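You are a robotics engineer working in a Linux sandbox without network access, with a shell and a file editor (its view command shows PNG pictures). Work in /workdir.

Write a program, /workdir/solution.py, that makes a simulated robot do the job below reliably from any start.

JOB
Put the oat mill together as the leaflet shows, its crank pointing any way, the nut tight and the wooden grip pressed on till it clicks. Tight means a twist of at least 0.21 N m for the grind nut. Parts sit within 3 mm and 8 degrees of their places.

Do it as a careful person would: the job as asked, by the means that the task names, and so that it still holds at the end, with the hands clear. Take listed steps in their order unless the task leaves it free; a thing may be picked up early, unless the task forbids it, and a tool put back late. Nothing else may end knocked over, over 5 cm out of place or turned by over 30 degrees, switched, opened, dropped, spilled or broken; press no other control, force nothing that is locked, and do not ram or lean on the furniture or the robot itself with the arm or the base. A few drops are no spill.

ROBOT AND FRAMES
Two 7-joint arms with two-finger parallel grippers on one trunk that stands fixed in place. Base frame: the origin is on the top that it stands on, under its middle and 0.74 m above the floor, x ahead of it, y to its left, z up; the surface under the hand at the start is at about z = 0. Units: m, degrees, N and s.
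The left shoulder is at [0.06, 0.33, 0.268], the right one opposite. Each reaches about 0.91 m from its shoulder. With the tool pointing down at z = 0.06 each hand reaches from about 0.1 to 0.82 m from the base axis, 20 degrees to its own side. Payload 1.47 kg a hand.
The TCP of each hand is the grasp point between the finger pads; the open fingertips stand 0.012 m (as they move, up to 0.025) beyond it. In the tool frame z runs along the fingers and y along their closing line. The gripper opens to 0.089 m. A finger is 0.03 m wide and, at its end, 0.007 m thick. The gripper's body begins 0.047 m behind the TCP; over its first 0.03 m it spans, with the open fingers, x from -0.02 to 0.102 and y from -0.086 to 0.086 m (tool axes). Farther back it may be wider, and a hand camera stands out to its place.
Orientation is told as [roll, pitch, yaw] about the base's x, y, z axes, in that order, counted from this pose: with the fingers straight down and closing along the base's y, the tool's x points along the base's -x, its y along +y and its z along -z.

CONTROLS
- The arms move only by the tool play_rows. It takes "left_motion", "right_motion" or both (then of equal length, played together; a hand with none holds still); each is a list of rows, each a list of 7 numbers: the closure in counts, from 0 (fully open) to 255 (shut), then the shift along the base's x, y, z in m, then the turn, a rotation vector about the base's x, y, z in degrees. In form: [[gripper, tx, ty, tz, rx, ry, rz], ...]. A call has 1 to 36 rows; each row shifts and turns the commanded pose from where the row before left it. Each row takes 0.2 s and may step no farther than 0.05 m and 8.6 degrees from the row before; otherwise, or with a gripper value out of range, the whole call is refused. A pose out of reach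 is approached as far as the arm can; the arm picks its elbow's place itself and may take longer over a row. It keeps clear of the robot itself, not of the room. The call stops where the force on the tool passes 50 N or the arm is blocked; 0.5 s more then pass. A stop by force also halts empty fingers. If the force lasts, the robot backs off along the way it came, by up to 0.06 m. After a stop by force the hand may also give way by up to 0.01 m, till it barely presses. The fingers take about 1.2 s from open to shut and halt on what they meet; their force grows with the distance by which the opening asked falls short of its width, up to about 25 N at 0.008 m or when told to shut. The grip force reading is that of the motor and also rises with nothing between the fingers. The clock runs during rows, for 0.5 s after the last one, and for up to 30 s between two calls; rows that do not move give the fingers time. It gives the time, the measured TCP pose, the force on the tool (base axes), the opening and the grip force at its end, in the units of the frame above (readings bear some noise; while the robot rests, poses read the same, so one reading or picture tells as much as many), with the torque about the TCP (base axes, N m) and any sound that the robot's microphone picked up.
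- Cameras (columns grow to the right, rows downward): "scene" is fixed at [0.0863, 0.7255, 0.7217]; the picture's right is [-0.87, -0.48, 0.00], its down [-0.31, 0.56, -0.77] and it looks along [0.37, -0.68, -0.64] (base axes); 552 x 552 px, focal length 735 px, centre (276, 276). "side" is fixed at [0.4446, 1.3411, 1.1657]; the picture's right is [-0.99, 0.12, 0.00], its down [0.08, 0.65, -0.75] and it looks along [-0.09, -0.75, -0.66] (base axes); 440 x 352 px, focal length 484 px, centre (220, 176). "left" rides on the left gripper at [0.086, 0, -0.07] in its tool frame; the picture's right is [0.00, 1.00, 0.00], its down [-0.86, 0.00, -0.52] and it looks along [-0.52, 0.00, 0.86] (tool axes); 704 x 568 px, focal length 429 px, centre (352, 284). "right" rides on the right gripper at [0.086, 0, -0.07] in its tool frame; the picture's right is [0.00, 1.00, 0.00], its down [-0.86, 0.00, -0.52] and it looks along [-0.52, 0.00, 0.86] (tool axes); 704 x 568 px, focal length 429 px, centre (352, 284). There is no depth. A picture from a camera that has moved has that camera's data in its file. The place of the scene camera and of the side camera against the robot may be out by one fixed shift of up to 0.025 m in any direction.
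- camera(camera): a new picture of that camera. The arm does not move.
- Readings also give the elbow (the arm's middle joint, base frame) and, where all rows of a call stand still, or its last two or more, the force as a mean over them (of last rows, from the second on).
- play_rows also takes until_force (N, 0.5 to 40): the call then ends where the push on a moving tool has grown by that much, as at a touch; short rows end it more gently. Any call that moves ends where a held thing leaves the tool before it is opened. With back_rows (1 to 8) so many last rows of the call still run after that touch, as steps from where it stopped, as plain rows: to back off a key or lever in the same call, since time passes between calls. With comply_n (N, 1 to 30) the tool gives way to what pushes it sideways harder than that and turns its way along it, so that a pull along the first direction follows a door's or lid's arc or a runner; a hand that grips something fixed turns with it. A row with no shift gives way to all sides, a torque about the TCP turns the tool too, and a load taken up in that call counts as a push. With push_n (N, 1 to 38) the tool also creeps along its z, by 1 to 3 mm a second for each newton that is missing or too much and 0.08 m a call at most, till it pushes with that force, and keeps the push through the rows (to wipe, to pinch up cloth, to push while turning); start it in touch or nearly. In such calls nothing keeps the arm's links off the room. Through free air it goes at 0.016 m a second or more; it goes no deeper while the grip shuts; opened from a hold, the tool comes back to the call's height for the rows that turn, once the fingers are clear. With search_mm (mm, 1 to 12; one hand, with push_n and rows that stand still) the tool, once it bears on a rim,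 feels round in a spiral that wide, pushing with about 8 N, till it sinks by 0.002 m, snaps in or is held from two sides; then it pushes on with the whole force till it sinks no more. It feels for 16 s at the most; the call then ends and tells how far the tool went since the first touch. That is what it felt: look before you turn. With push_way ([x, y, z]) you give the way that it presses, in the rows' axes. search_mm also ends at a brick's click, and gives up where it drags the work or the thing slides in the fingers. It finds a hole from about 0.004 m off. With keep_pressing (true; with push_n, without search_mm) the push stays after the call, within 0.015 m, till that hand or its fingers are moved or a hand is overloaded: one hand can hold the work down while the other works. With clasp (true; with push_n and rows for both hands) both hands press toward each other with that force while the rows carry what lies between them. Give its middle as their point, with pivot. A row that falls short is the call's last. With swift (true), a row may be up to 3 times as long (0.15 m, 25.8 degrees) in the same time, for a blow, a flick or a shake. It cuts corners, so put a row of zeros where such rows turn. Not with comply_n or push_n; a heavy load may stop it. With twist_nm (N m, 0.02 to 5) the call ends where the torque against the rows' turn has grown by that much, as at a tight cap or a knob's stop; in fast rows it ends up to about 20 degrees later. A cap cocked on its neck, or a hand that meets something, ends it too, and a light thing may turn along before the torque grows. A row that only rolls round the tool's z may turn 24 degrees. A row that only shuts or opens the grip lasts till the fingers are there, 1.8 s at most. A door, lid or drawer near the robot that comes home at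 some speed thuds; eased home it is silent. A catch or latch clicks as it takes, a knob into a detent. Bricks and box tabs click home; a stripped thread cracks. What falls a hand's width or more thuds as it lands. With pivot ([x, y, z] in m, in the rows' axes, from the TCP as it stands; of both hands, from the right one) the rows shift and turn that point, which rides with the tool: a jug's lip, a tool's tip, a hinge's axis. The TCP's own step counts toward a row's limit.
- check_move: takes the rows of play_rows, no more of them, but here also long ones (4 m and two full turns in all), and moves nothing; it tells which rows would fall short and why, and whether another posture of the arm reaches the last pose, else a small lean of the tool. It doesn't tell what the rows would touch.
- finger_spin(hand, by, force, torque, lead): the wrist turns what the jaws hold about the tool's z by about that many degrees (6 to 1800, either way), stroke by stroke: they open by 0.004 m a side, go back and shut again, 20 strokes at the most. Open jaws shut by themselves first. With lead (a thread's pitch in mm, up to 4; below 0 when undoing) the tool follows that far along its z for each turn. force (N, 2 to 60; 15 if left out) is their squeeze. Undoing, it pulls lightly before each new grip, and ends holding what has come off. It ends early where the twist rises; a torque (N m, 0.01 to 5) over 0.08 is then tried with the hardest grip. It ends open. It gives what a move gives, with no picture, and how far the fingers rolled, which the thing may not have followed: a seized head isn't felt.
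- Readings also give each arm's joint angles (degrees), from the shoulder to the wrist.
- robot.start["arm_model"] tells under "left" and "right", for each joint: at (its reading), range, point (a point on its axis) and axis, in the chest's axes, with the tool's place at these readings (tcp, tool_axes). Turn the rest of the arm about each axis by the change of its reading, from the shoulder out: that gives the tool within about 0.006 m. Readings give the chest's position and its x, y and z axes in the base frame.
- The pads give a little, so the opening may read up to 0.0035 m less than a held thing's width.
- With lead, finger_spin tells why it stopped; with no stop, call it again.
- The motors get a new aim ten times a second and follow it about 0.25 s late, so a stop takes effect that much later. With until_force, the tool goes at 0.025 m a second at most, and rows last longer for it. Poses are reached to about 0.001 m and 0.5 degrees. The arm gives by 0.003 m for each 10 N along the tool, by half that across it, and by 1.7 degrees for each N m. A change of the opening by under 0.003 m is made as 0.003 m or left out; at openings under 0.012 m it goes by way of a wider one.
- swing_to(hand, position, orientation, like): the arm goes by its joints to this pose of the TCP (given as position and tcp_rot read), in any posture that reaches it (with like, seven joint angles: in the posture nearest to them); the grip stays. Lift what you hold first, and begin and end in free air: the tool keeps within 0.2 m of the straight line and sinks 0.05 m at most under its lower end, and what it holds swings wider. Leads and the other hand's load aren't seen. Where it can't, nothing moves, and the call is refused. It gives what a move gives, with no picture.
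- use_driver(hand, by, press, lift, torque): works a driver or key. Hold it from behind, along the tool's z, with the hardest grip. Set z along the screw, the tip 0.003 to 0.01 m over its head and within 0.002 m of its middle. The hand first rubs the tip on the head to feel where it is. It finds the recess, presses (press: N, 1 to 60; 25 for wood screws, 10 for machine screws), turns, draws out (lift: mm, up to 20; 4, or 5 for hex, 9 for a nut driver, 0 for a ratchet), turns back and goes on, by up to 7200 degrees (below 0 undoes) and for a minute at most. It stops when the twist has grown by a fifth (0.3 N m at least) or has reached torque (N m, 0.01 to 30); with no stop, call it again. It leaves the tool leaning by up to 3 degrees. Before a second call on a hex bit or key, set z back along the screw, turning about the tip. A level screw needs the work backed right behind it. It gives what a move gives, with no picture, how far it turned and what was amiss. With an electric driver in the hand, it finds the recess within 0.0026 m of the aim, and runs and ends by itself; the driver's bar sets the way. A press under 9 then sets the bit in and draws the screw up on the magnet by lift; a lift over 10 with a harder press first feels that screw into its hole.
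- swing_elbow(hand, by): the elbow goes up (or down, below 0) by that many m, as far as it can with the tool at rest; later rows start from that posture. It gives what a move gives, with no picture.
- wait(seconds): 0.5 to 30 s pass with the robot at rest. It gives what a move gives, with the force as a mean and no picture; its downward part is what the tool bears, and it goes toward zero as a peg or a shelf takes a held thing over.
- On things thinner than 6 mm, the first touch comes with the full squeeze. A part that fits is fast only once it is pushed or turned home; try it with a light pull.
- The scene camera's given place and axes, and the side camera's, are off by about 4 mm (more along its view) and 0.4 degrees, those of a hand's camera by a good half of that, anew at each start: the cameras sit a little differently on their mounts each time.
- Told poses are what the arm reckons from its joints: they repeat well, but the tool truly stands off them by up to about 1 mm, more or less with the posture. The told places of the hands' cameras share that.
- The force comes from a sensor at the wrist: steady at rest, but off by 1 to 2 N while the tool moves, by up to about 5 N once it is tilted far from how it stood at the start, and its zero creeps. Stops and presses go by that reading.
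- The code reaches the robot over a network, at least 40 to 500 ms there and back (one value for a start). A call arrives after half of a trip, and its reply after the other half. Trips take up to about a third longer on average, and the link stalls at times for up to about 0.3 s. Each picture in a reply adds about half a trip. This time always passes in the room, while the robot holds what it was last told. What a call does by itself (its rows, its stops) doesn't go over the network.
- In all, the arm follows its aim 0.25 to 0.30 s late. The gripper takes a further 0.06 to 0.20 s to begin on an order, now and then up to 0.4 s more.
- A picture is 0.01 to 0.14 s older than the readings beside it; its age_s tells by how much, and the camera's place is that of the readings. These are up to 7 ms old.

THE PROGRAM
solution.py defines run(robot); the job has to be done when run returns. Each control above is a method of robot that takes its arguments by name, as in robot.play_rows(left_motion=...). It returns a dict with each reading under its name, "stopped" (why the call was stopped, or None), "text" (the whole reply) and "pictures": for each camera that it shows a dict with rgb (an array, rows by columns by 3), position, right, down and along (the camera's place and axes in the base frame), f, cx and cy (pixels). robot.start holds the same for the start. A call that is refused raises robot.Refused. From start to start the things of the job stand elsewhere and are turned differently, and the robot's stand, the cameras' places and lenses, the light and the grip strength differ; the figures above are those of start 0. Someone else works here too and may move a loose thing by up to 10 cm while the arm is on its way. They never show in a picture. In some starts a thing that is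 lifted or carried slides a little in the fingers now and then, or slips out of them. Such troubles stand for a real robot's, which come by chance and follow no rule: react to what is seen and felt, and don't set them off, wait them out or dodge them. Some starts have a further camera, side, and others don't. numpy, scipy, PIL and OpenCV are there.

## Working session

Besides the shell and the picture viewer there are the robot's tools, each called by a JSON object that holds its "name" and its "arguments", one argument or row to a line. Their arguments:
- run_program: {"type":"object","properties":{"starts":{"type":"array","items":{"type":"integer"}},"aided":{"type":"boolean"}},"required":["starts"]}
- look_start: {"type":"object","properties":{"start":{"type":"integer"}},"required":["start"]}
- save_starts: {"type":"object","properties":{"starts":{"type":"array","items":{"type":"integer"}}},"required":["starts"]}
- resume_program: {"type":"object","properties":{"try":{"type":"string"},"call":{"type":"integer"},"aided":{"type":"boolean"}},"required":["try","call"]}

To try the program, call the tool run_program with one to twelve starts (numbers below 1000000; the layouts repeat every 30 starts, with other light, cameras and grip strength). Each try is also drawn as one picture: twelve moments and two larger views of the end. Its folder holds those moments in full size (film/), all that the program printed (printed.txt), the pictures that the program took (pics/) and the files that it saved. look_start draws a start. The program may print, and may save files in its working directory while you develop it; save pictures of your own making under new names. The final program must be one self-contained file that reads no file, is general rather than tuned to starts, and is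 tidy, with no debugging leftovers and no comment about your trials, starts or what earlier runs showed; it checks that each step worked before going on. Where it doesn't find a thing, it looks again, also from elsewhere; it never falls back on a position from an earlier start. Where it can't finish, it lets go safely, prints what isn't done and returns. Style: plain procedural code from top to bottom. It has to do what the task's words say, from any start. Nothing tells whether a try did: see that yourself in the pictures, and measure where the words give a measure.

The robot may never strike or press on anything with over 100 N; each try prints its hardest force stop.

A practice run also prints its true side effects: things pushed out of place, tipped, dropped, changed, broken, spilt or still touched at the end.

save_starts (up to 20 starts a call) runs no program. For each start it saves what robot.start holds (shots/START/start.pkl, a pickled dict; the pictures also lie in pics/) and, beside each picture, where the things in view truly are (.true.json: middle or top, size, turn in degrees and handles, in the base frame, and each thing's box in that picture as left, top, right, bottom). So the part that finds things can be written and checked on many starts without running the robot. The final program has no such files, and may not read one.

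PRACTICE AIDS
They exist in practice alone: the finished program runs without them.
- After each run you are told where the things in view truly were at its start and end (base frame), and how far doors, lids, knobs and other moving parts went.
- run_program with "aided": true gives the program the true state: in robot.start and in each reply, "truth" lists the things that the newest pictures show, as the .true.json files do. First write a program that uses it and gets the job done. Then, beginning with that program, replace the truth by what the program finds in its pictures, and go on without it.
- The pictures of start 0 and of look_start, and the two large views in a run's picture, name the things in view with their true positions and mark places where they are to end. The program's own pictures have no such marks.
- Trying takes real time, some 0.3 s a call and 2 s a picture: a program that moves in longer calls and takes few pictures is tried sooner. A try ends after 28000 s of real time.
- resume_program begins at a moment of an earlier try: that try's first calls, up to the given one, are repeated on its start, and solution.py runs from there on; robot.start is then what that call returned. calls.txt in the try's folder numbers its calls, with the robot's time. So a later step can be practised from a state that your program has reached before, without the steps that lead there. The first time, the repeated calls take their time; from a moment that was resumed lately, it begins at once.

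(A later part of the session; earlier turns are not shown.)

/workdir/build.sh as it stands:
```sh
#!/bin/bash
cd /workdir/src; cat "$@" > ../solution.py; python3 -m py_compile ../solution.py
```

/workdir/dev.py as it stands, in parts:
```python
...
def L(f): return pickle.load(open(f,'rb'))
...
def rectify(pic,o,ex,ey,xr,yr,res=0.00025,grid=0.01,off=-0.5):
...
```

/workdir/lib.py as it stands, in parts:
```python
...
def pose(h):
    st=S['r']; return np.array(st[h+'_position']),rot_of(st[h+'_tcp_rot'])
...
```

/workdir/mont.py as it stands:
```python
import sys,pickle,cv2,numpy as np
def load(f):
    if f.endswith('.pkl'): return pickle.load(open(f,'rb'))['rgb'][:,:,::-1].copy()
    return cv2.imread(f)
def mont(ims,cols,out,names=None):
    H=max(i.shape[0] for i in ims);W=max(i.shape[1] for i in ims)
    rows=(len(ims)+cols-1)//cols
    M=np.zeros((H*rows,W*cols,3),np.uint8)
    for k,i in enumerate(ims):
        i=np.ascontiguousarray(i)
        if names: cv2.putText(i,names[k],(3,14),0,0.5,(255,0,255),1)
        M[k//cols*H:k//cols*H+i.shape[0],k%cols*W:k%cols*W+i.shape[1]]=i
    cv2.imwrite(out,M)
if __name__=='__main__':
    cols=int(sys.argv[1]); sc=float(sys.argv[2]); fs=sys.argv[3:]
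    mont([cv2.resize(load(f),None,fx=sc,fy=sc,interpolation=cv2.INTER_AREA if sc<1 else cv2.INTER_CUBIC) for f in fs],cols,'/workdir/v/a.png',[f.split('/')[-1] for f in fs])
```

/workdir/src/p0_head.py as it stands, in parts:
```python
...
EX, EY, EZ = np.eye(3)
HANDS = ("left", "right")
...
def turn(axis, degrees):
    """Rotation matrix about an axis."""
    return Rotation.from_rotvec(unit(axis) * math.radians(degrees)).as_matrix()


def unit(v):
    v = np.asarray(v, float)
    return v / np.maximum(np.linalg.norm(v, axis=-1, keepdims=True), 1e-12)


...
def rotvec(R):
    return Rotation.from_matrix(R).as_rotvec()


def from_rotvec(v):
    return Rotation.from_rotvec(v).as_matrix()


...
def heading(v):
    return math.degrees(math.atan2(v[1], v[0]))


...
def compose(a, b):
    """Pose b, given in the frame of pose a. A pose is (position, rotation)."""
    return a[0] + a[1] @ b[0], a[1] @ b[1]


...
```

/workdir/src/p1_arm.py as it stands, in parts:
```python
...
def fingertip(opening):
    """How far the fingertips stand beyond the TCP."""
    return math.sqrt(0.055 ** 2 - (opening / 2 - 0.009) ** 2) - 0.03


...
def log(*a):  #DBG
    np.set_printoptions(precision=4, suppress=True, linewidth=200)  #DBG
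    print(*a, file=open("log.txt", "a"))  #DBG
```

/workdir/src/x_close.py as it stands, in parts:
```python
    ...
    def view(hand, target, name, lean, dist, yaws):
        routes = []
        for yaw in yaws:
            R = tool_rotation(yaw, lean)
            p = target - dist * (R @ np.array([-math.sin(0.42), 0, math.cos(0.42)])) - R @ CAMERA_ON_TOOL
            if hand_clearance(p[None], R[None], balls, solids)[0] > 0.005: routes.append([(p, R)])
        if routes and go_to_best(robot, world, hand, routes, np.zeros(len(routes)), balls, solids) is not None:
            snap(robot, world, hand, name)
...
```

View /workdir/v/a.png

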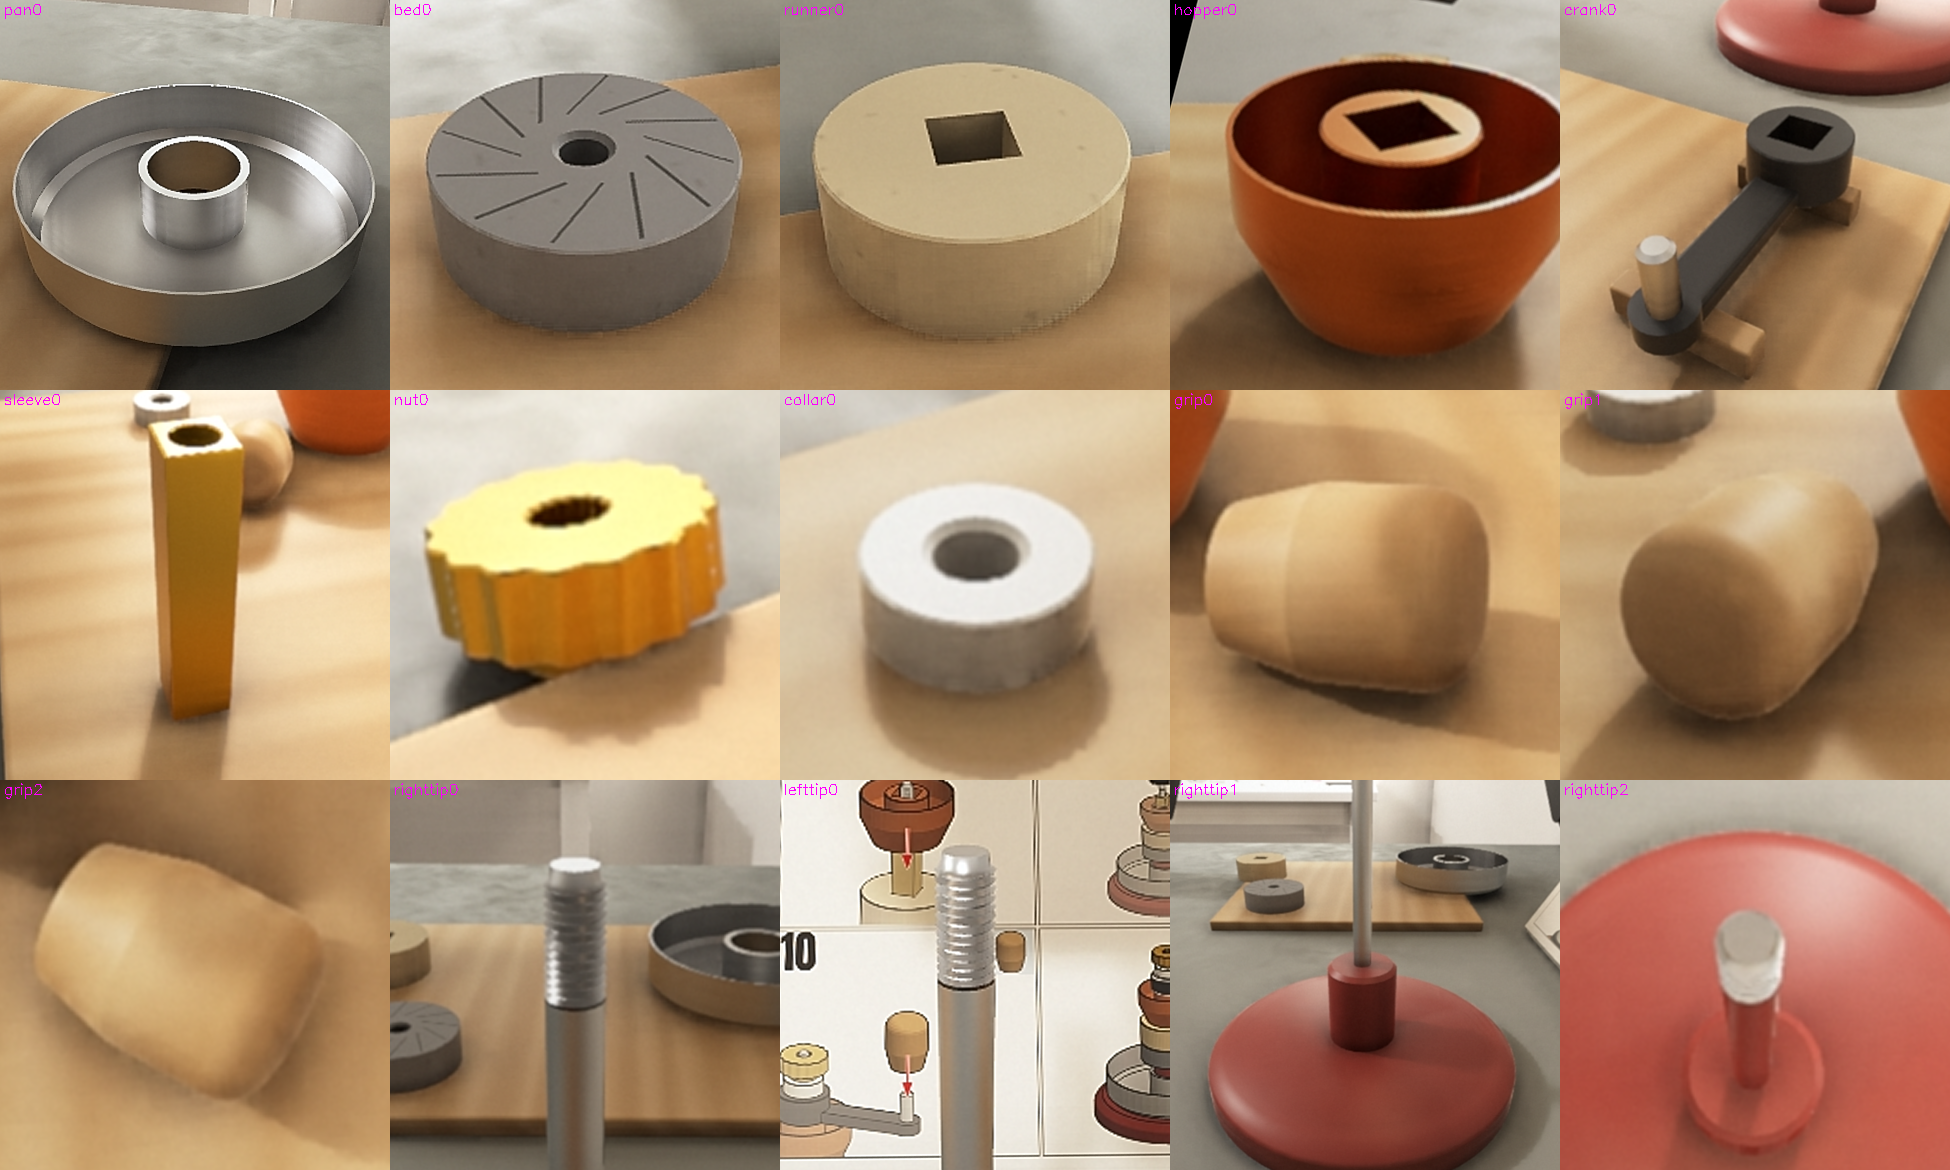

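```bash
cd /workdir
python3 - <<'E'
from dev import *
import glob
from scipy.spatial.transform import Rotation as Rot
np.set_printoptions(precision=2,suppress=True)
for run in ('007_start20','006_start12'):
  for h in ('left','right'):
    A=[]
    for f in sorted(glob.glob(f'runs/{run}/*.pkl')):
        p=L(f)
        if p['hand']!=h: continue
        t,R=p['tool'];C=np.stack([p['right'],p['down'],p['along']],1)
        M=np.array([[0,1,0],[-0.8557,0,-0.5174],[-0.5174,0,0.8557]]).T
        A.append([*(R.T@(p['position']-t)*1000),*Rot.from_matrix(R.T@C@M.T).as_rotvec(degrees=True)])
    A=np.array(A);print(run,h,len(A),A.mean(0),A.std(0))
E
```

```text
007_start20 left 15 [ 85.58   0.57 -70.74   0.     0.02   0.02] [0.4  0.24 0.15 0.06 0.06 0.05]
007_start20 right 24 [ 85.    -0.27 -69.4    0.04  -0.01   0.02] [0.19 0.29 0.28 0.05 0.06 0.08]
006_start12 left 3 [ 85.44   0.83 -71.04   0.05   0.05   0.06] [0.07 0.18 0.12 0.03 0.02 0.1 ]
006_start12 right 3 [ 85.36  -0.37 -69.41   0.06  -0.03  -0.11] [0.33 0.23 0.08 0.06 0.06 0.1 ]
```

{"name": "run_program", "arguments": {
  "starts": [30,31,33,45,38,59,51,34],
  "aided": true
}}

```text
start 30: the program ran to its end; ended at 19 s after 14 calls; force stops 0; side effects: none; picture: runs/008_start30/film.png
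truly, at the start (base frame, m): mill stand middle [0.413, -0.018, 0.085], turned -164.0 degrees; flour pan middle [0.452, 0.319, 0.023], turned -166.0 degrees; grey bed stone middle [0.312, 0.207, 0.019], turned -100.0 degrees; square drive sleeve middle [0.468, -0.345, 0.044], turned -90.0 degrees; beige runner stone middle [0.244, 0.258, 0.016], turned -24.0 degrees; copper hopper middle [0.404, -0.252, 0.026], turned 166.0 degrees; black crank middle [0.468, -0.224, 0.033], turned -90.0 degrees; white collar middle [0.31, -0.204, 0.015], turned 120.0 degrees; grind nut middle [0.264, -0.322, 0.011], turned 150.0 degrees; wooden grip middle [0.494, -0.117, 0.013], turned 76.0 degrees; parts board middle [0.393, 0.263, 0.005], turned -100.0 degrees; oat mill leaflet middle [0.643, 0.0, 0.133], turned -90.0 degrees; parts board middle [0.393, -0.275, 0.013], turned -90.0 degrees
truly, at the end (base frame, m): mill stand middle [0.413, -0.018, 0.085], turned -164.0 degrees; flour pan middle [0.452, 0.319, 0.023], turned -166.0 degrees; grey bed stone middle [0.312, 0.207, 0.019], turned -100.0 degrees; square drive sleeve middle [0.468, -0.345, 0.044], turned -90.0 degrees; beige runner stone middle [0.244, 0.258, 0.016], turned -24.0 degrees; copper hopper middle [0.404, -0.252, 0.026], turned 166.0 degrees; black crank middle [0.468, -0.224, 0.033], turned -90.0 degrees; white collar middle [0.31, -0.204, 0.015], turned 120.0 degrees; grind nut middle [0.264, -0.322, 0.011], turned 150.0 degrees; wooden grip middle [0.494, -0.117, 0.013], turned 76.0 degrees; teal washcloth middle [0.355, -0.48, 0.023], its own corners [[0.35, -0.489, 0.003], [0.463, -0.502, 0.005], [0.404, -0.533, 0.036], [0.226, -0.507, 0.003]], 26% lying open; parts board middle [0.393, -0.275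, 0.013], turned -90.0 degrees; parts board middle [0.393, 0.263, 0.005], turned -100.0 degrees

start 31: the program ran to its end; ended at 20 s after 14 calls; force stops 0; side effects: none; picture: runs/008_start31/film.png
truly, at the start (base frame, m): mill stand middle [0.216, -0.03, 0.085], turned 72.0 degrees; flour pan middle [0.339, 0.374, 0.023], turned 111.0 degrees; grey bed stone middle [0.18, 0.204, 0.019], turned -13.0 degrees; square drive sleeve middle [0.368, -0.345, 0.044], turned -90.0 degrees; beige runner stone middle [0.198, 0.3, 0.021], turned -80.0 degrees; copper hopper middle [0.288, -0.215, 0.026], turned -90.0 degrees; black crank middle [0.368, -0.224, 0.033], turned -90.0 degrees; white collar middle [0.101, -0.243, 0.005], turned 102.0 degrees; grind nut middle [0.19, -0.276, 0.018], turned 57.0 degrees; wooden grip middle [0.34, -0.424, 0.017], turned -107.0 degrees; oat mill leaflet middle [0.55, -0.03, 0.133], turned -90.0 degrees; parts board middle [0.277, 0.283, 0.005], turned -80.0 degrees; parts board middle [0.293, -0.275, 0.013], turned -90.0 degrees
truly, at the end (base frame, m): mill stand middle [0.216, -0.03, 0.085], turned 72.0 degrees; flour pan middle [0.339, 0.374, 0.023], turned 111.0 degrees; grey bed stone middle [0.18, 0.204, 0.019], turned -13.0 degrees; square drive sleeve middle [0.368, -0.345, 0.044], turned -90.0 degrees; beige runner stone middle [0.198, 0.3, 0.021], turned -80.0 degrees; copper hopper middle [0.288, -0.215, 0.026], turned -90.0 degrees; black crank middle [0.368, -0.224, 0.033], turned -90.0 degrees; white collar middle [0.101, -0.243, 0.005], turned 102.0 degrees; grind nut middle [0.19, -0.276, 0.018], turned 57.0 degrees; wooden grip middle [0.34, -0.424, 0.017], turned -107.0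 degrees; parts board middle [0.293, -0.275, 0.013], turned -90.0 degrees; parts board middle [0.277, 0.283, 0.005], turned -80.0 degrees; teal washcloth middle [0.255, -0.48, 0.023], its own corners [[0.25, -0.489, 0.003], [0.363, -0.502, 0.005], [0.303, -0.533, 0.036], [0.126, -0.507, 0.003]], 26% lying open

start 33: the program ran to its end; ended at 18 s after 13 calls; force stops 0; side effects: none; picture: runs/008_start33/film.png
truly, at the start (base frame, m): mill stand middle [0.281, -0.06, 0.085], turned 17.0 degrees; flour pan middle [0.451, 0.335, 0.022], turned -103.0 degrees; grey bed stone middle [0.213, 0.131, 0.016], turned -128.0 degrees; square drive sleeve middle [0.418, -0.395, 0.044], turned -90.0 degrees; beige runner stone middle [0.246, 0.233, 0.021], turned -68.0 degrees; copper hopper middle [0.248, -0.43, 0.026], turned 173.0 degrees; black crank middle [0.418, -0.274, 0.033], turned -90.0 degrees; white collar middle [0.183, -0.327, 0.005], turned -125.0 degrees; grind nut middle [0.211, -0.243, 0.009], turned -106.0 degrees; wooden grip middle [0.347, -0.349, 0.023], turned 110.0 degrees; parts board middle [0.348, 0.218, 0.005], turned -93.0 degrees; oat mill leaflet middle [0.601, -0.036, 0.133], turned -90.0 degrees; parts board middle [0.343, -0.325, 0.013], turned -90.0 degrees; teal washcloth middle [0.305, -0.53, 0.023], its own corners [[0.3, -0.539, 0.003], [0.413, -0.552, 0.005], [0.354, -0.583, 0.036], [0.176, -0.557, 0.003]], 26% lying open
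truly, at the end (base frame, m): mill stand middle [0.281, -0.06, 0.085], turned 17.0 degrees; flour pan middle [0.451, 0.335, 0.022], turned -103.0 degrees; grey bed stone middle [0.213, 0.131, 0.016], turned -128.0 degrees; square drive sleeve middle [0.418, -0.395, 0.044], turned -90.0 degrees; beige runner stone middle [0.246, 0.233, 0.021], turned -68.0 degrees; copper hopper middle [0.248, -0.43, 0.026], turned 173.0 degrees; black crank middle [0.418, -0.274, 0.033], turned -90.0 degrees; white collar middle [0.183, -0.327, 0.005], turned -125.0 degrees; grind nut middle [0.211, -0.243, 0.009], turned -106.0 degrees; wooden grip middle [0.347, -0.349, 0.023], turned 110.0 degrees; parts board middle [0.343, -0.325, 0.013], turned -90.0 degrees; parts board middle [0.348, 0.218, 0.005], turned -93.0 degrees; teal washcloth middle [0.305, -0.53, 0.023], its own corners [[0.3, -0.539, 0.003], [0.413, -0.552, 0.005], [0.354, -0.583, 0.036], [0.176, -0.557, 0.003]], 26% lying open

start 45: the program ran to its end; ended at 18 s after 15 calls; force stops 0; side effects: none; picture: runs/008_start45/film.png
truly, at the start (base frame, m): mill stand middle [0.39, -0.044, 0.085], turned 93.0 degrees; flour pan middle [0.435, 0.382, 0.023], turned 19.0 degrees; grey bed stone middle [0.322, 0.185, 0.019], turned -83.0 degrees; square drive sleeve middle [0.472, -0.349, 0.044], turned -94.0 degrees; beige runner stone middle [0.275, 0.288, 0.021], turned -135.0 degrees; copper hopper middle [0.307, -0.392, 0.024], turned 74.0 degrees; black crank middle [0.48, -0.228, 0.033], turned -94.0 degrees; white collar middle [0.283, -0.186, 0.012], turned 79.0 degrees; grind nut middle [0.304, -0.249, 0.018], turned -123.0 degrees; wooden grip middle [0.472, -0.431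, 0.013], turned -130.0 degrees; parts board middle [0.383, 0.263, 0.005], turned -83.0 degrees; parts board middle [0.402, -0.274, 0.013], turned -94.0 degrees; oat mill leaflet middle [0.652, -0.008, 0.133], turned -90.0 degrees; teal washcloth middle [0.355, -0.48, 0.023], its own corners [[0.35, -0.489, 0.003], [0.463, -0.502, 0.005], [0.404, -0.533, 0.036], [0.226, -0.507, 0.003]], 26% lying open
truly, at the end (base frame, m): mill stand middle [0.39, -0.044, 0.085], turned 93.0 degrees; flour pan middle [0.435, 0.382, 0.023], turned 19.0 degrees; grey bed stone middle [0.322, 0.185, 0.019], turned -83.0 degrees; square drive sleeve middle [0.472, -0.349, 0.044], turned -94.0 degrees; beige runner stone middle [0.275, 0.288, 0.021], turned -135.0 degrees; copper hopper middle [0.307, -0.392, 0.024], turned 74.0 degrees; black crank middle [0.48, -0.228, 0.033], turned -94.0 degrees; white collar middle [0.283, -0.186, 0.012], turned 79.0 degrees; grind nut middle [0.304, -0.249, 0.018], turned -123.0 degrees; wooden grip middle [0.472, -0.431, 0.013], turned -130.0 degrees; teal washcloth middle [0.355, -0.48, 0.023], its own corners [[0.35, -0.489, 0.003], [0.463, -0.502, 0.005], [0.404, -0.533, 0.036], [0.226, -0.507, 0.003]], 26% lying open; parts board middle [0.383, 0.263, 0.005], turned -83.0 degrees; parts board middle [0.402, -0.274, 0.013], turned -94.0 degrees

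start 38: the program ran to its end; ended at 27 s after 15 calls; force stops 0; side effects: none; picture: runs/008_start38/film.png
truly, at the start (base frame, m): mill stand middle [0.201, -0.116, 0.085], turned -153.0 degrees; flour pan middle [0.347, 0.276, 0.023], turned -157.0 degrees; grey bed stone middle [0.206, 0.088, 0.019], turned 137.0 degrees; square drive sleeve middle [0.368, -0.445, 0.044], turned -90.0 degrees; beige runner stone middle [0.141, 0.224, 0.011], turned 131.0 degrees; copper hopper middle [0.298, -0.344, 0.026], turned 51.0 degrees; black crank middle [0.368, -0.324, 0.033], turned -90.0 degrees; white collar middle [0.167, -0.348, 0.011], turned 41.0 degrees; grind nut middle [0.213, -0.305, 0.018], turned -90.0 degrees; wooden grip middle [0.405, -0.435, 0.023], turned 46.0 degrees; oat mill leaflet middle [0.542, -0.143, 0.133], turned -88.0 degrees; parts board middle [0.293, -0.375, 0.013], turned -90.0 degrees; teal washcloth middle [0.255, -0.58, 0.023], its own corners [[0.25, -0.589, 0.003], [0.363, -0.602, 0.005], [0.304, -0.633, 0.036], [0.126, -0.607, 0.003]], 26% lying open; parts board middle [0.293, 0.175, 0.005], turned -90.0 degrees
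truly, at the end (base frame, m): mill stand middle [0.201, -0.116, 0.085], turned -153.0 degrees; flour pan middle [0.347, 0.276, 0.023], turned -157.0 degrees; grey bed stone middle [0.206, 0.088, 0.019], turned 137.0 degrees; square drive sleeve middle [0.368, -0.445, 0.044], turned -90.0 degrees; beige runner stone middle [0.141, 0.224, 0.011], turned 131.0 degrees; copper hopper middle [0.298, -0.344, 0.026], turned 51.0 degrees; black crank middle [0.368, -0.324, 0.033], turned -90.0 degrees; white collar middle [0.167, -0.348, 0.011], turned 41.0 degrees; grind nut middle [0.213, -0.305, 0.018], turned -90.0 degrees; wooden grip middle [0.405, -0.435, 0.023], turned 46.0 degrees; parts board middle [0.293, -0.375, 0.013], turned -90.0 degrees; parts board middle [0.293, 0.175, 0.005], turned -90.0 degrees; oat mill leaflet middle [0.542, -0.143, 0.133], turned -88.0 degrees; teal washcloth middle [0.255, -0.58, 0.023], its own corners [[0.25, -0.589, 0.003], [0.363, -0.602, 0.005], [0.304, -0.633, 0.036], [0.126, -0.607, 0.003]], 26% lying open

start 59: the program ran to its end; ended at 18 s after 13 calls; force stops 0; side effects: none; picture: runs/008_start59/film.png
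truly, at the start (base frame, m): mill stand middle [0.361, -0.097, 0.085], turned 109.0 degrees; flour pan middle [0.471, 0.221, 0.023], turned 69.0 degrees; grey bed stone middle [0.237, 0.172, 0.009], turned 12.0 degrees; square drive sleeve middle [0.468, -0.445, 0.044], turned -90.0 degrees; beige runner stone middle [0.322, 0.21, 0.021], turned -100.0 degrees; copper hopper middle [0.404, -0.454, 0.026], turned 3.0 degrees; black crank middle [0.468, -0.324, 0.033], turned -90.0 degrees; white collar middle [0.194, -0.331, 0.005], turned 133.0 degrees; grind nut middle [0.265, -0.316, 0.013], turned -142.0 degrees; wooden grip middle [0.299, -0.427, 0.023], turned -35.0 degrees; parts board middle [0.39, 0.168, 0.005], turned -100.0 degrees; parts board middle [0.393, -0.375, 0.013], turned -90.0 degrees; oat mill leaflet middle [0.653, -0.095, 0.133], turned -90.0 degrees; teal washcloth middle [0.355, -0.58, 0.023], its own corners [[0.35, -0.589, 0.003], [0.463, -0.602, 0.005], [0.404, -0.633, 0.036], [0.226, -0.607, 0.003]], 26% lying open
truly, at the end (base frame, m): mill stand middle [0.361, -0.097, 0.085], turned 109.0 degrees; flour pan middle [0.471, 0.221, 0.023], turned 69.0 degrees; grey bed stone middle [0.237, 0.172, 0.009], turned 12.0 degrees; square drive sleeve middle [0.468, -0.445, 0.044], turned -90.0 degrees; beige runner stone middle [0.322, 0.21, 0.021], turned -100.0 degrees; copper hopper middle [0.404, -0.454, 0.026], turned 3.0 degrees; black crank middle [0.468, -0.324, 0.033], turned -90.0 degrees; white collar middle [0.194, -0.331, 0.005], turned 133.0 degrees; grind nut middle [0.265, -0.316, 0.013], turned -142.0 degrees; wooden grip middle [0.299, -0.427, 0.023], turned -35.0 degrees; parts board middle [0.393, -0.375, 0.013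], turned -90.0 degrees; parts board middle [0.39, 0.168, 0.005], turned -100.0 degrees; teal washcloth middle [0.355, -0.58, 0.023], its own corners [[0.35, -0.589, 0.003], [0.463, -0.602, 0.005], [0.404, -0.633, 0.036], [0.226, -0.607, 0.003]], 26% lying open

start 51: the program ran to its end; ended at 21 s after 15 calls; force stops 0; side effects: none; picture: runs/008_start51/film.png
truly, at the start (base frame, m): mill stand middle [0.33, -0.072, 0.085], turned 65.0 degrees; flour pan middle [0.473, 0.266, 0.023], turned 180.0 degrees; grey bed stone middle [0.193, 0.133, 0.009], turned -146.0 degrees; square drive sleeve middle [0.418, -0.395, 0.044], turned -90.0 degrees; beige runner stone middle [0.199, 0.234, 0.011], turned 164.0 degrees; copper hopper middle [0.318, -0.231, 0.026], turned 140.0 degrees; black crank middle [0.418, -0.274, 0.033], turned -90.0 degrees; white collar middle [0.162, -0.237, 0.005], turned -169.0 degrees; grind nut middle [0.165, -0.292, 0.008], turned -72.0 degrees; wooden grip middle [0.287, -0.384, 0.023], turned 178.0 degrees; oat mill leaflet middle [0.598, -0.04, 0.133], turned -90.0 degrees; parts board middle [0.343, -0.325, 0.013], turned -90.0 degrees; parts board middle [0.348, 0.198, 0.005], turned -92.0 degrees; teal washcloth middle [0.305, -0.53, 0.023], its own corners [[0.3, -0.539, 0.003], [0.413, -0.552, 0.005], [0.354, -0.583, 0.036], [0.176, -0.557, 0.003]], 26% lying open
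truly, at the end (base frame, m): mill stand middle [0.33, -0.072, 0.085], turned 65.0 degrees; flour pan middle [0.473, 0.266, 0.023], turned 180.0 degrees; grey bed stone middle [0.193, 0.133, 0.009], turned -146.0 degrees; square drive sleeve middle [0.418, -0.395, 0.044], turned -90.0 degrees; beige runner stone middle [0.199, 0.234, 0.011], turned 164.0 degrees; copper hopper middle [0.318, -0.231, 0.026], turned 140.0 degrees; black crank middle [0.418, -0.274, 0.033], turned -90.0 degrees; white collar middle [0.162, -0.237, 0.005], turned -169.0 degrees; grind nut middle [0.165, -0.292, 0.008], turned -72.0 degrees; wooden grip middle [0.287, -0.384, 0.023], turned 178.0 degrees; parts board middle [0.343, -0.325, 0.013], turned -90.0 degrees; parts board middle [0.348, 0.198, 0.005], turned -92.0 degrees; teal washcloth middle [0.305, -0.53, 0.023], its own corners [[0.3, -0.539, 0.003], [0.413, -0.552, 0.005], [0.354, -0.583, 0.036], [0.176, -0.557, 0.003]], 26% lying open

start 34: the program ran to its end; ended at 21 s after 14 calls; force stops 0; side effects: none; picture: runs/008_start34/film.png
truly, at the start (base frame, m): mill stand middle [0.25, -0.053, 0.085], turned -165.0 degrees; flour pan middle [0.455, 0.273, 0.023], turned 52.0 degrees; grey bed stone middle [0.271, 0.168, 0.019], turned -170.0 degrees; square drive sleeve middle [0.418, -0.395, 0.044], turned -90.0 degrees; beige runner stone middle [0.185, 0.149, 0.011], turned 95.0 degrees; copper hopper middle [0.278, -0.24, 0.026], turned 108.0 degrees; black crank middle [0.418, -0.274, 0.033], turned -90.0 degrees; white collar middle [0.21, -0.24, 0.005], turned 107.0 degrees; grind nut middle [0.187, -0.292, 0.008], turned 21.0 degrees; wooden grip middle [0.482, -0.225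, 0.016], turned -15.0 degrees; oat mill leaflet middle [0.593, -0.05, 0.133], turned -90.0 degrees; parts board middle [0.352, 0.225, 0.005], turned -94.0 degrees; parts board middle [0.343, -0.325, 0.013], turned -90.0 degrees; teal washcloth middle [0.305, -0.53, 0.023], its own corners [[0.3, -0.539, 0.003], [0.413, -0.552, 0.005], [0.354, -0.583, 0.036], [0.176, -0.557, 0.003]], 26% lying open
truly, at the end (base frame, m): mill stand middle [0.25, -0.053, 0.085], turned -165.0 degrees; flour pan middle [0.455, 0.273, 0.023], turned 52.0 degrees; grey bed stone middle [0.271, 0.168, 0.019], turned -170.0 degrees; square drive sleeve middle [0.418, -0.395, 0.044], turned -90.0 degrees; beige runner stone middle [0.185, 0.149, 0.011], turned 95.0 degrees; copper hopper middle [0.278, -0.24, 0.026], turned 108.0 degrees; black crank middle [0.418, -0.274, 0.033], turned -90.0 degrees; white collar middle [0.21, -0.24, 0.005], turned 107.0 degrees; grind nut middle [0.187, -0.292, 0.008], turned 21.0 degrees; wooden grip middle [0.482, -0.225, 0.016], turned -15.0 degrees; parts board middle [0.343, -0.325, 0.013], turned -90.0 degrees; parts board middle [0.352, 0.225, 0.005], turned -94.0 degrees; teal washcloth middle [0.305, -0.53, 0.023], its own corners [[0.3, -0.539, 0.003], [0.413, -0.552, 0.005], [0.354, -0.583, 0.036], [0.176, -0.557, 0.003]], 26% lying open
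```

```bash
cd /workdir; cat > src/p2_shapes.py <<'E'
# ---------------------------------------------------------------- what the things look like
# A shape is a table of edge samples (point, tangent, the normals of the two faces that meet there,
# whether the edge is sharp, its weight) and a table of samples of round walls, whose outline depends on the view.

def ring(radius, z, below, above, sharp=True, weight=1.0, x=0.0, count=None):
    """A circular edge; below and above are its faces' normals as (outward, upward)."""
    count = count or int(np.clip(radius * 1300, 10, 44))
    a = (np.arange(count) + 0.5) * 2 * np.pi / count
    out = np.stack([np.cos(a), np.sin(a), 0 * a], 1)
    normals = [unit(n[0] * out + n[1] * EZ) for n in (below, above)]
    return np.hstack([radius * out + (x, 0, z), np.cross(EZ, out), *normals, np.tile([sharp, weight], (count, 1))])


def line(a, b, normal, other=None, count=4, weight=1.0):
    """A straight sharp edge."""
    a, b = np.array(a, float), np.array(b, float)
    points = a + ((np.arange(count) + 0.5) / count)[:, None] * (b - a)
    rest = [*unit(b - a), *normal, *(normal if other is None else other), True, weight]
    return np.hstack([points, np.tile(rest, (count, 1))])


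def square(half_x, half_y, z, normal, count=3, walls=False):
    corners = [(half_x, half_y, z), (-half_x, half_y, z), (-half_x, -half_y, z), (half_x, -half_y, z)]
    return np.vstack([line(corners[k], corners[(k + 1) % 4], normal, wall if walls else None, count)
                      for k, wall in enumerate((EY, -EX, -EY, EX))])


def lathe(profile, soft=(), x=0.0, spacing=0.005, weight=1.0):
    """Edges and walls of a turned body; the profile lists (radius, z) upward and soft names its rounded corners."""
    profile = np.array(profile, float)
    steps = np.diff(profile, axis=0)
    normals = [(0, -1), *unit(np.stack([steps[:, 1], -steps[:, 0]], 1)), (0, 1)]
    edges = [ring(r, z, normals[k], normals[k + 1], k not in soft, weight, x) for k, (r, z) in enumerate(profile)]
    walls = []
    for start, step, normal in zip(profile, steps, normals[1:]):
        count = int(round(np.linalg.norm(step) / spacing))
        walls += [(x, *(start + step * (k + 0.5) / count), *normal, weight) for k in range(count)]
    return np.vstack(edges), np.reshape(walls, (-1, 6))


def shape(*pieces):
    edges = [piece[0] if isinstance(piece, tuple) else piece for piece in pieces]
    walls = [piece[1] for piece in pieces if isinstance(piece, tuple)]
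    return {"edges": np.vstack(edges), "walls": np.vstack(walls) if walls else np.zeros((0, 6))}


def face_ring(radius, z, facing=1, **options):
    """A circle drawn on a face that looks up (1) or down (-1)."""
    return ring(radius, z, (0, facing), (0, facing), **options)


def outline(form, eyes):
    """Edge points, their tangents and their weights (0 if hidden) as seen from each eye, in the shape's frame."""
    edges, walls = form["edges"], form["walls"]
    front = [eyes @ n.T - (n * edges[:, :3]).sum(1) > 0.004 for n in (edges[:, 6:9], edges[:, 9:12])]
    seen = np.where(edges[:, 12] > 0, front[0] | front[1], front[0] ^ front[1]) * edges[:, 13]
    points = [np.broadcast_to(edges[:, :3], (len(eyes), len(edges), 3))]
    tangents = [np.broadcast_to(edges[:, 3:6], points[0].shape)]
    weights = [seen]
    x, r, z, out, up, weight = walls.T
    dx, dy, dz = eyes[:, :1] - x, eyes[:, 1:2] + 0 * x, eyes[:, 2:] - z
    cosine = (out * r - up * dz) / (out * np.hypot(dx, dy) + 1e-9)
    for s in (-1, 1):
        a = np.arctan2(dy, dx) + s * np.arccos(np.clip(cosine, -1, 1))
        c, n = np.cos(a), np.sin(a)
        points.append(np.stack([x + r * c, r * n, z + 0 * c], -1))
        tangents.append(np.stack([-up * c, -up * n, out + 0 * c], -1))
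        weights.append((np.abs(cosine) < 0.9) * weight * np.clip(2.5 * np.hypot(dx, dy) / np.sqrt(dx**2 + dy**2 + dz**2), 0, 1))
    return np.concatenate(points, 1), np.concatenate(tangents, 1), np.concatenate(weights, 1)


E
cat > src/p3_vision.py <<'E'
# ---------------------------------------------------------------- fitting shapes to pictures

def new_picture(told, hand, tool, opening):
    """A hand camera's picture with what the fitting needs."""
    rgb = cv2.GaussianBlur(told["rgb"].astype(np.float32), (0, 0), 0.7)
    log_rgb = np.log(rgb + 25)
    light = log_rgb.mean(2)
    features = np.dstack([light, 1.6 * (log_rgb[..., 0] - log_rgb[..., 1]), 1.2 * (log_rgb[..., 1] - log_rgb[..., 2])])
    U, _, Vt = np.linalg.svd(np.stack([told["right"], told["down"], told["along"]], 1))
    picture = {"hand": hand, "rgb": rgb, "features": features * 100, "tool": tool, "opening": opening, "cache": {},
               "told": (np.array(told["position"], float), U @ Vt), "f": told["f"],
               "centre": np.array([told["cx"], told["cy"]]) - 0.5}
    picture["fingers"] = np.zeros(light.shape, np.uint8)
    tip = fingertip(opening)
    for s in (-1, 1):
        for half_x, (y0, y1), (z0, z1) in ((0.018, (-0.0025, 0.012), (tip + 0.003, tip - 0.045)),
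                                           (0.018, (-0.004, 0.03), (tip - 0.04, -0.06))):
            corners = [(x, s * (opening / 2 + y), z) for x in (-half_x, half_x) for y in (y0, y1) for z in (z0, z1)]
            mask_off(picture, "fingers", picture["told"], np.array(corners) @ tool[1].T + tool[0])
    return picture


def mask_off(picture, mask, camera, points):
    """Marks the part of a picture that a convex body hides."""
    local = (points - camera[0]) @ camera[1]
    pixels = local[:, :2] / np.maximum(local[:, 2:], 0.01) * picture["f"] + picture["centre"]
    cv2.fillConvexPoly(picture[mask], cv2.convexHull(pixels.astype(np.int32)), 1)


def camera_of(world, picture):
    return compose(picture["told"], world["mount"][picture["hand"]])


def pixels_of(world, picture, points):
    """Where points show in a picture, and whether they do."""
    position, R = camera_of(world, picture)
    local = (points - position) @ R
    pixels = local[..., :2] / np.maximum(local[..., 2:], 0.01) * picture["f"] + picture["centre"]
    rows, columns = picture["fingers"].shape
    u, v = np.clip(pixels[..., 0], 0, columns - 1), np.clip(pixels[..., 1], 0, rows - 1)
    shown = (local[..., 2] > 0.03) & (u > 2) & (u < columns - 3) & (v > 2) & (v < rows - 3)
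    index = (v + 0.5).astype(int) * columns + (u + 0.5).astype(int)
    between_pads = np.abs((points - picture["tool"][0]) @ picture["tool"][1][:, 1]) < picture["opening"] / 2 + 0.002
    shown &= (picture["fingers"].ravel()[index] == 0) | between_pads
    return pixels, shown, index, local


def project_shape(world, picture, form, positions, rotations):
    """A shape's edges in a picture, for many poses at once."""
    position, R = camera_of(world, picture)
    points, tangents, weights = outline(form, np.einsum("hi,hij->hj", position - positions, rotations))
    points = points @ rotations.transpose(0, 2, 1) + positions[:, None]
    pixels, shown, index, local = pixels_of(world, picture, points)
    tangents = tangents @ (rotations.transpose(0, 2, 1) @ R)
    along = tangents[..., :2] - local[..., :2] * (tangents[..., 2:] / np.maximum(local[..., 2:], 0.01))
    length = np.linalg.norm(along, axis=-1)
    return {"points": points, "local": local, "pixels": pixels, "index": index, "all": weights * np.minimum(length, 1),
            "normals": along[..., ::-1] * (1, -1) / np.maximum(length, 1e-6)[..., None],
            "weights": weights * shown * np.minimum(length, 1)}


def edge_maps(picture, spread):
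    """How clearly an edge of each of eight directions passes within so many pixels."""
    if spread not in picture["cache"]:
        if spread:
            kernel = cv2.getStructuringElement(cv2.MORPH_ELLIPSE, (2 * spread + 1, 2 * spread + 1))
            maps = [cv2.blur(cv2.dilate(m, kernel), (spread | 1, spread | 1)) for m in edge_maps(picture, 0)]
        else:
            gx, gy = (cv2.Sobel(picture["features"], cv2.CV_32F, k, 1 - k, scale=1 / 8) for k in (1, 0))
            xx, xy, yy = (cv2.GaussianBlur((a * b).sum(2), (0, 0), 0.8) for a, b in ((gx, gx), (gx, gy), (gy, gy)))
            total = np.sqrt(xx + yy)
            crest = np.maximum(total - 0.8 * cv2.GaussianBlur(total, (0, 0), 3), 0) / (total + 1e-6)
            maps = []
            for a in np.arange(8) * np.pi / 8:
                aligned = np.maximum((xx - yy) * math.cos(2 * a) + 2 * xy * math.sin(2 * a), 0) / (xx + yy + 1e-6)
                strength = total * np.minimum(crest * 2.5, 1)
                maps.append((255 * aligned ** 2 * strength ** 2 / (strength ** 2 + 1.5 ** 2)).astype(np.uint8))
        picture["cache"][spread] = np.array(maps)
    return picture["cache"][spread]


def edge_support(world, pictures, form, positions, rotations, tolerance):
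    """For many poses: the share of the shape's edges that the pictures bear out, and in how many views' worth."""
    found, total, views = (np.zeros(len(positions)) for _ in range(3))
    for picture in pictures:
        _, shown, _, local = pixels_of(world, picture, positions)
        inside = np.flatnonzero(shown) if len(positions) > 50 else np.arange(len(positions))
        if not len(inside):
            continue
        spread = int(np.clip(round(tolerance * picture["f"] / max(np.median(local[inside, 2]), 0.05)), 1, 8))
        maps = edge_maps(picture, spread).reshape(8, -1)
        for part in np.array_split(inside, 1 + len(inside) // 1500):
            seen = project_shape(world, picture, form, positions[part], rotations[part])
            direction = np.rint(np.arctan2(seen["normals"][..., 1], seen["normals"][..., 0]) * (8 / np.pi)).astype(int)
            found[part] += (maps[direction % 8, seen["index"]] * seen["weights"]).sum(1) / 255
            total[part] += seen["weights"].sum(1)
            views[part] += seen["weights"].sum(1) / (seen["all"].sum(1) + 1e-6)
    return found / (total + 1e-6), views


def edge_offsets(picture, pixels, normals, reach):
    """How far along its normal the nearest clear edge lies from each pixel, and how clear that edge is."""
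    steps = np.arange(-reach - 1.5, reach + 1.75, 0.5)
    profile = 0
    for aside in (-1.2, 0, 1.2):
        at = (pixels + aside * normals[:, ::-1] * (1, -1))[:, None] + steps[:, None] * normals[:, None]
        profile = profile + cv2.remap(picture["features"], at.astype(np.float32), None, cv2.INTER_LINEAR,
                                      borderMode=cv2.BORDER_REPLICATE) / 3
    slope = np.linalg.norm(profile[:, 2:] - profile[:, :-2], axis=2)
    before, middle, after, steps = slope[:, :-2], slope[:, 1:-1], slope[:, 2:], steps[2:-2]
    peak = (middle >= before) & (middle > after)
    merit = peak * middle / (middle + 5) * np.exp(-0.5 * (steps / (0.7 * reach)) ** 2)
    rows, best = np.arange(len(pixels)), merit.argmax(1)
    a, b, c = before[rows, best], middle[rows, best], after[rows, best]
    return steps[best] + 0.25 * (a - c) / np.minimum(a - 2 * b + c, -1e-6) * peak[rows, best], \
        peak[rows, best] * b ** 2 / (b ** 2 + 2.0 ** 2)


def stiffness(shift, tilt, R=np.eye(3)):
    """How firmly a pose is believed: spreads in m and degrees along and about the axes of R."""
    frame = np.kron(np.eye(2), R)
    return frame @ np.diag(1 / np.concatenate([np.ones(3) * shift, np.radians(np.ones(3) * tilt)]) ** 2) @ frame.T


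def nudged(pose, step):
    return pose[0] + step[:3], from_rotvec(step[3:]) @ pose[1]


def difference(pose, reference):
    return np.concatenate([pose[0] - reference[0], rotvec(pose[1] @ reference[1].T)])


def fit(world, bodies, reaches, calibrate=False):
    """Moves bodies (form, pose, firm, pictures) onto the edges in their pictures, with the camera mounts if asked."""
    priors = [body["pose"] for body in bodies]
    size = 6 * len(bodies) + 12
    for reach in reaches:
        H, g = np.zeros((size, size)), np.zeros(size)
        for k, body in enumerate(bodies):
            own = np.arange(6 * k, 6 * k + 6)
            H[np.ix_(own, own)] += body["firm"]
            g[own] -= body["firm"] @ difference(body["pose"], priors[k])
            for picture in body["pictures"]:
                seen = project_shape(world, picture, body["form"], body["pose"][0][None], body["pose"][1][None])
                use = seen["weights"][0] > 0.05
                if use.sum() < 6:
                    continue
                points, local, pixels, normals, weights = (seen[key][0, use] for key in
                                                           ("points", "local", "pixels", "normals", "weights"))
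                span = float(np.clip(reach * picture["f"] / local[:, 2].mean(), 1.5, 22))
                offsets, clear = edge_offsets(picture, pixels, normals, span)
                weights = weights * clear / (1 + (offsets / (0.4 * span)) ** 2) / max(1.0, 0.15 * span)
                in_camera = np.column_stack([normals, -(normals * local[:, :2]).sum(1) / local[:, 2]])
                in_camera *= picture["f"] / local[:, 2:]
                in_world = in_camera @ camera_of(world, picture)[1].T
                J = np.hstack([in_world, np.cross(points - body["pose"][0], in_world),
                               -in_camera, -np.cross(local, in_camera)])
                both = np.concatenate([own, size - 12 + 6 * HANDS.index(picture["hand"]) + np.arange(6)])
                H[np.ix_(both, both)] += J.T @ (J * weights[:, None])
                g[both] += J.T @ (weights * offsets)
        if calibrate:
            for k, hand in enumerate(HANDS):
                own = size - 12 + 6 * k + np.arange(6)
                H[np.ix_(own, own)] += stiffness(0.002, 0.2)
                g[own] -= stiffness(0.002, 0.2) @ difference(world["mount"][hand], (np.zeros(3), np.eye(3)))
        used = size if calibrate else size - 12
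        step = np.linalg.solve(H[:used, :used], g[:used]).reshape(-1, 6)
        for body, change in zip(bodies, step):
            body["pose"] = nudged(body["pose"], change)
        for hand, change in zip(HANDS, step[len(bodies):]):
            world["mount"][hand] = nudged(world["mount"][hand], change)


E
cat > dims.py <<'E'
import sys,glob,pickle
src=''.join(open('/workdir/src/'+f).read() for f in ('p0_head.py','p1_arm.py','p2_shapes.py','p3_vision.py'))
exec(src)
from mont import mont
np.set_printoptions(precision=2,suppress=True,linewidth=200)
def LP(f):
    p=pickle.load(open(f,'rb')); q=new_picture(p,p['hand'],p['tool'],p['opening']); q['truth']=p['truth']; q['raw']=p['rgb']; return q
D='runs/007_start20/'
P={f.split('/')[-1][:-4]:LP(f) for f in glob.glob(D+'*.pkl')}
world={'mount':{h:(np.zeros(3),np.eye(3)) for h in HANDS}}
T={t['name']+(str(t['centre'][1]>0) if 'board' in t['name'] else ''):t for p in (P['left1'],P['right1']) for t in p['truth']}
def body(name,form,pics,yaw=None):
    t=T[name];c=np.array(t['centre']);c[2]=t['foot_top_z'][0]
    return {'form':form,'pose':(c,turn(EZ,t['yaw'])),'firm':stiffness((0.01,0.01,0.0002),(0.05,0.05,3)),'pictures':[P[k] for k in pics]}
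Ls=['left0','left1','left2'];Rs=['right0','right1','right2']
three=lambda n:[n+str(k) for k in range(3)]
board=shape(square(0.115,0.12,0.01,EZ,16))
B=[body('parts boardTrue',board,Ls),body('parts boardFalse',board,Rs),
 body('grey bed stone',shape(lathe([(0.028,0),(0.028,0.018)])),Ls+three('bed')),
 body('beige runner stone',shape(lathe([(0.028,0),(0.028,0.022)]),square(0.0075,0.0075,0.022,EZ)),Ls+three('runner')),
 body('flour pan',shape(lathe([(0.062,0),(0.062,0.026)])),Ls+three('pan')),
 body('white collar',shape(lathe([(0.012,0),(0.012,0.009)])),Rs+three('collar')),
 body('square drive sleeve',shape(square(0.007,0.007,0.067,EZ)),Rs+three('sleeve')),
 body('mill stand',shape(lathe([(0.004,0.07),(0.004,0.15)])[0][:0],(np.zeros((0,14)),lathe([(0.004,0.07),(0.004,0.15)])[1])),Ls+Rs+three('lefttip')+three('righttip')),
]
fit(world,B,[0.008]*4+[0.004]*4+[0.002]*4+[0.001]*3,True)
for h in HANDS: print(h,world['mount'][h][0]*1000,np.degrees(rotvec(world['mount'][h][1])))
for b in B: print(b['pose'][0]*1000,heading(b['pose'][1][:,0]))
pickle.dump(world,open('cal20.pkl','wb'))
import dev
def side(pic,c,axis,r,zr,res):
    pos,R=camera_of(world,P[pic]);p={'position':pos,'right':R[:,0],'down':R[:,1],'along':R[:,2],'f':P[pic]['f'],'cx':352,'cy':284,'rgb':P[pic]['raw']}
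    ex=unit(np.cross(c-pos,axis))
    return dev.rectify(p,c,ex,-axis,(-r,r),(-zr[1],-zr[0]),res=res,grid=0.005 if r<0.05 else 0.01)
c=B[-1]['pose'][0]
ims=[side('righttip0',c,EZ,0.02,(0.12,0.18),0.0001),side('righttip1',c,EZ,0.085,(-0.04,0.08),0.0003),side('pan0',B[4]['pose'][0],EZ,0.07,(-0.04,0.07),0.00025)]
cv2.imwrite('v/a.png',np.hstack([cv2.copyMakeBorder(i,0,600-i.shape[0],0,0,0) if i.shape[0]<=600 else i[:600] for i in ims]))
E
python3 dims.py
```

```text
left [-0.4  -0.86 -6.62] [ 0.06  0.03 -0.28]
right [-0.74  0.17 -1.8 ] [-0.01  0.01 -0.13]
[392.79 274.72  -0.26] -89.75158226676258
[ 383.38 -259.93   -0.03] -89.42898576576852
[323.51 205.14   9.84] -89.9998395790424
[289.14 308.86   9.86] -94.18259334310201
[506.08 298.33   9.8 ] 92.00898866180015
[ 303.97 -303.07   10.17] -83.99997448319402
[ 459.1  -329.33    9.99] -90.06308032567898
[407.35 -18.56  -0.  ] -116.00021616949496
```

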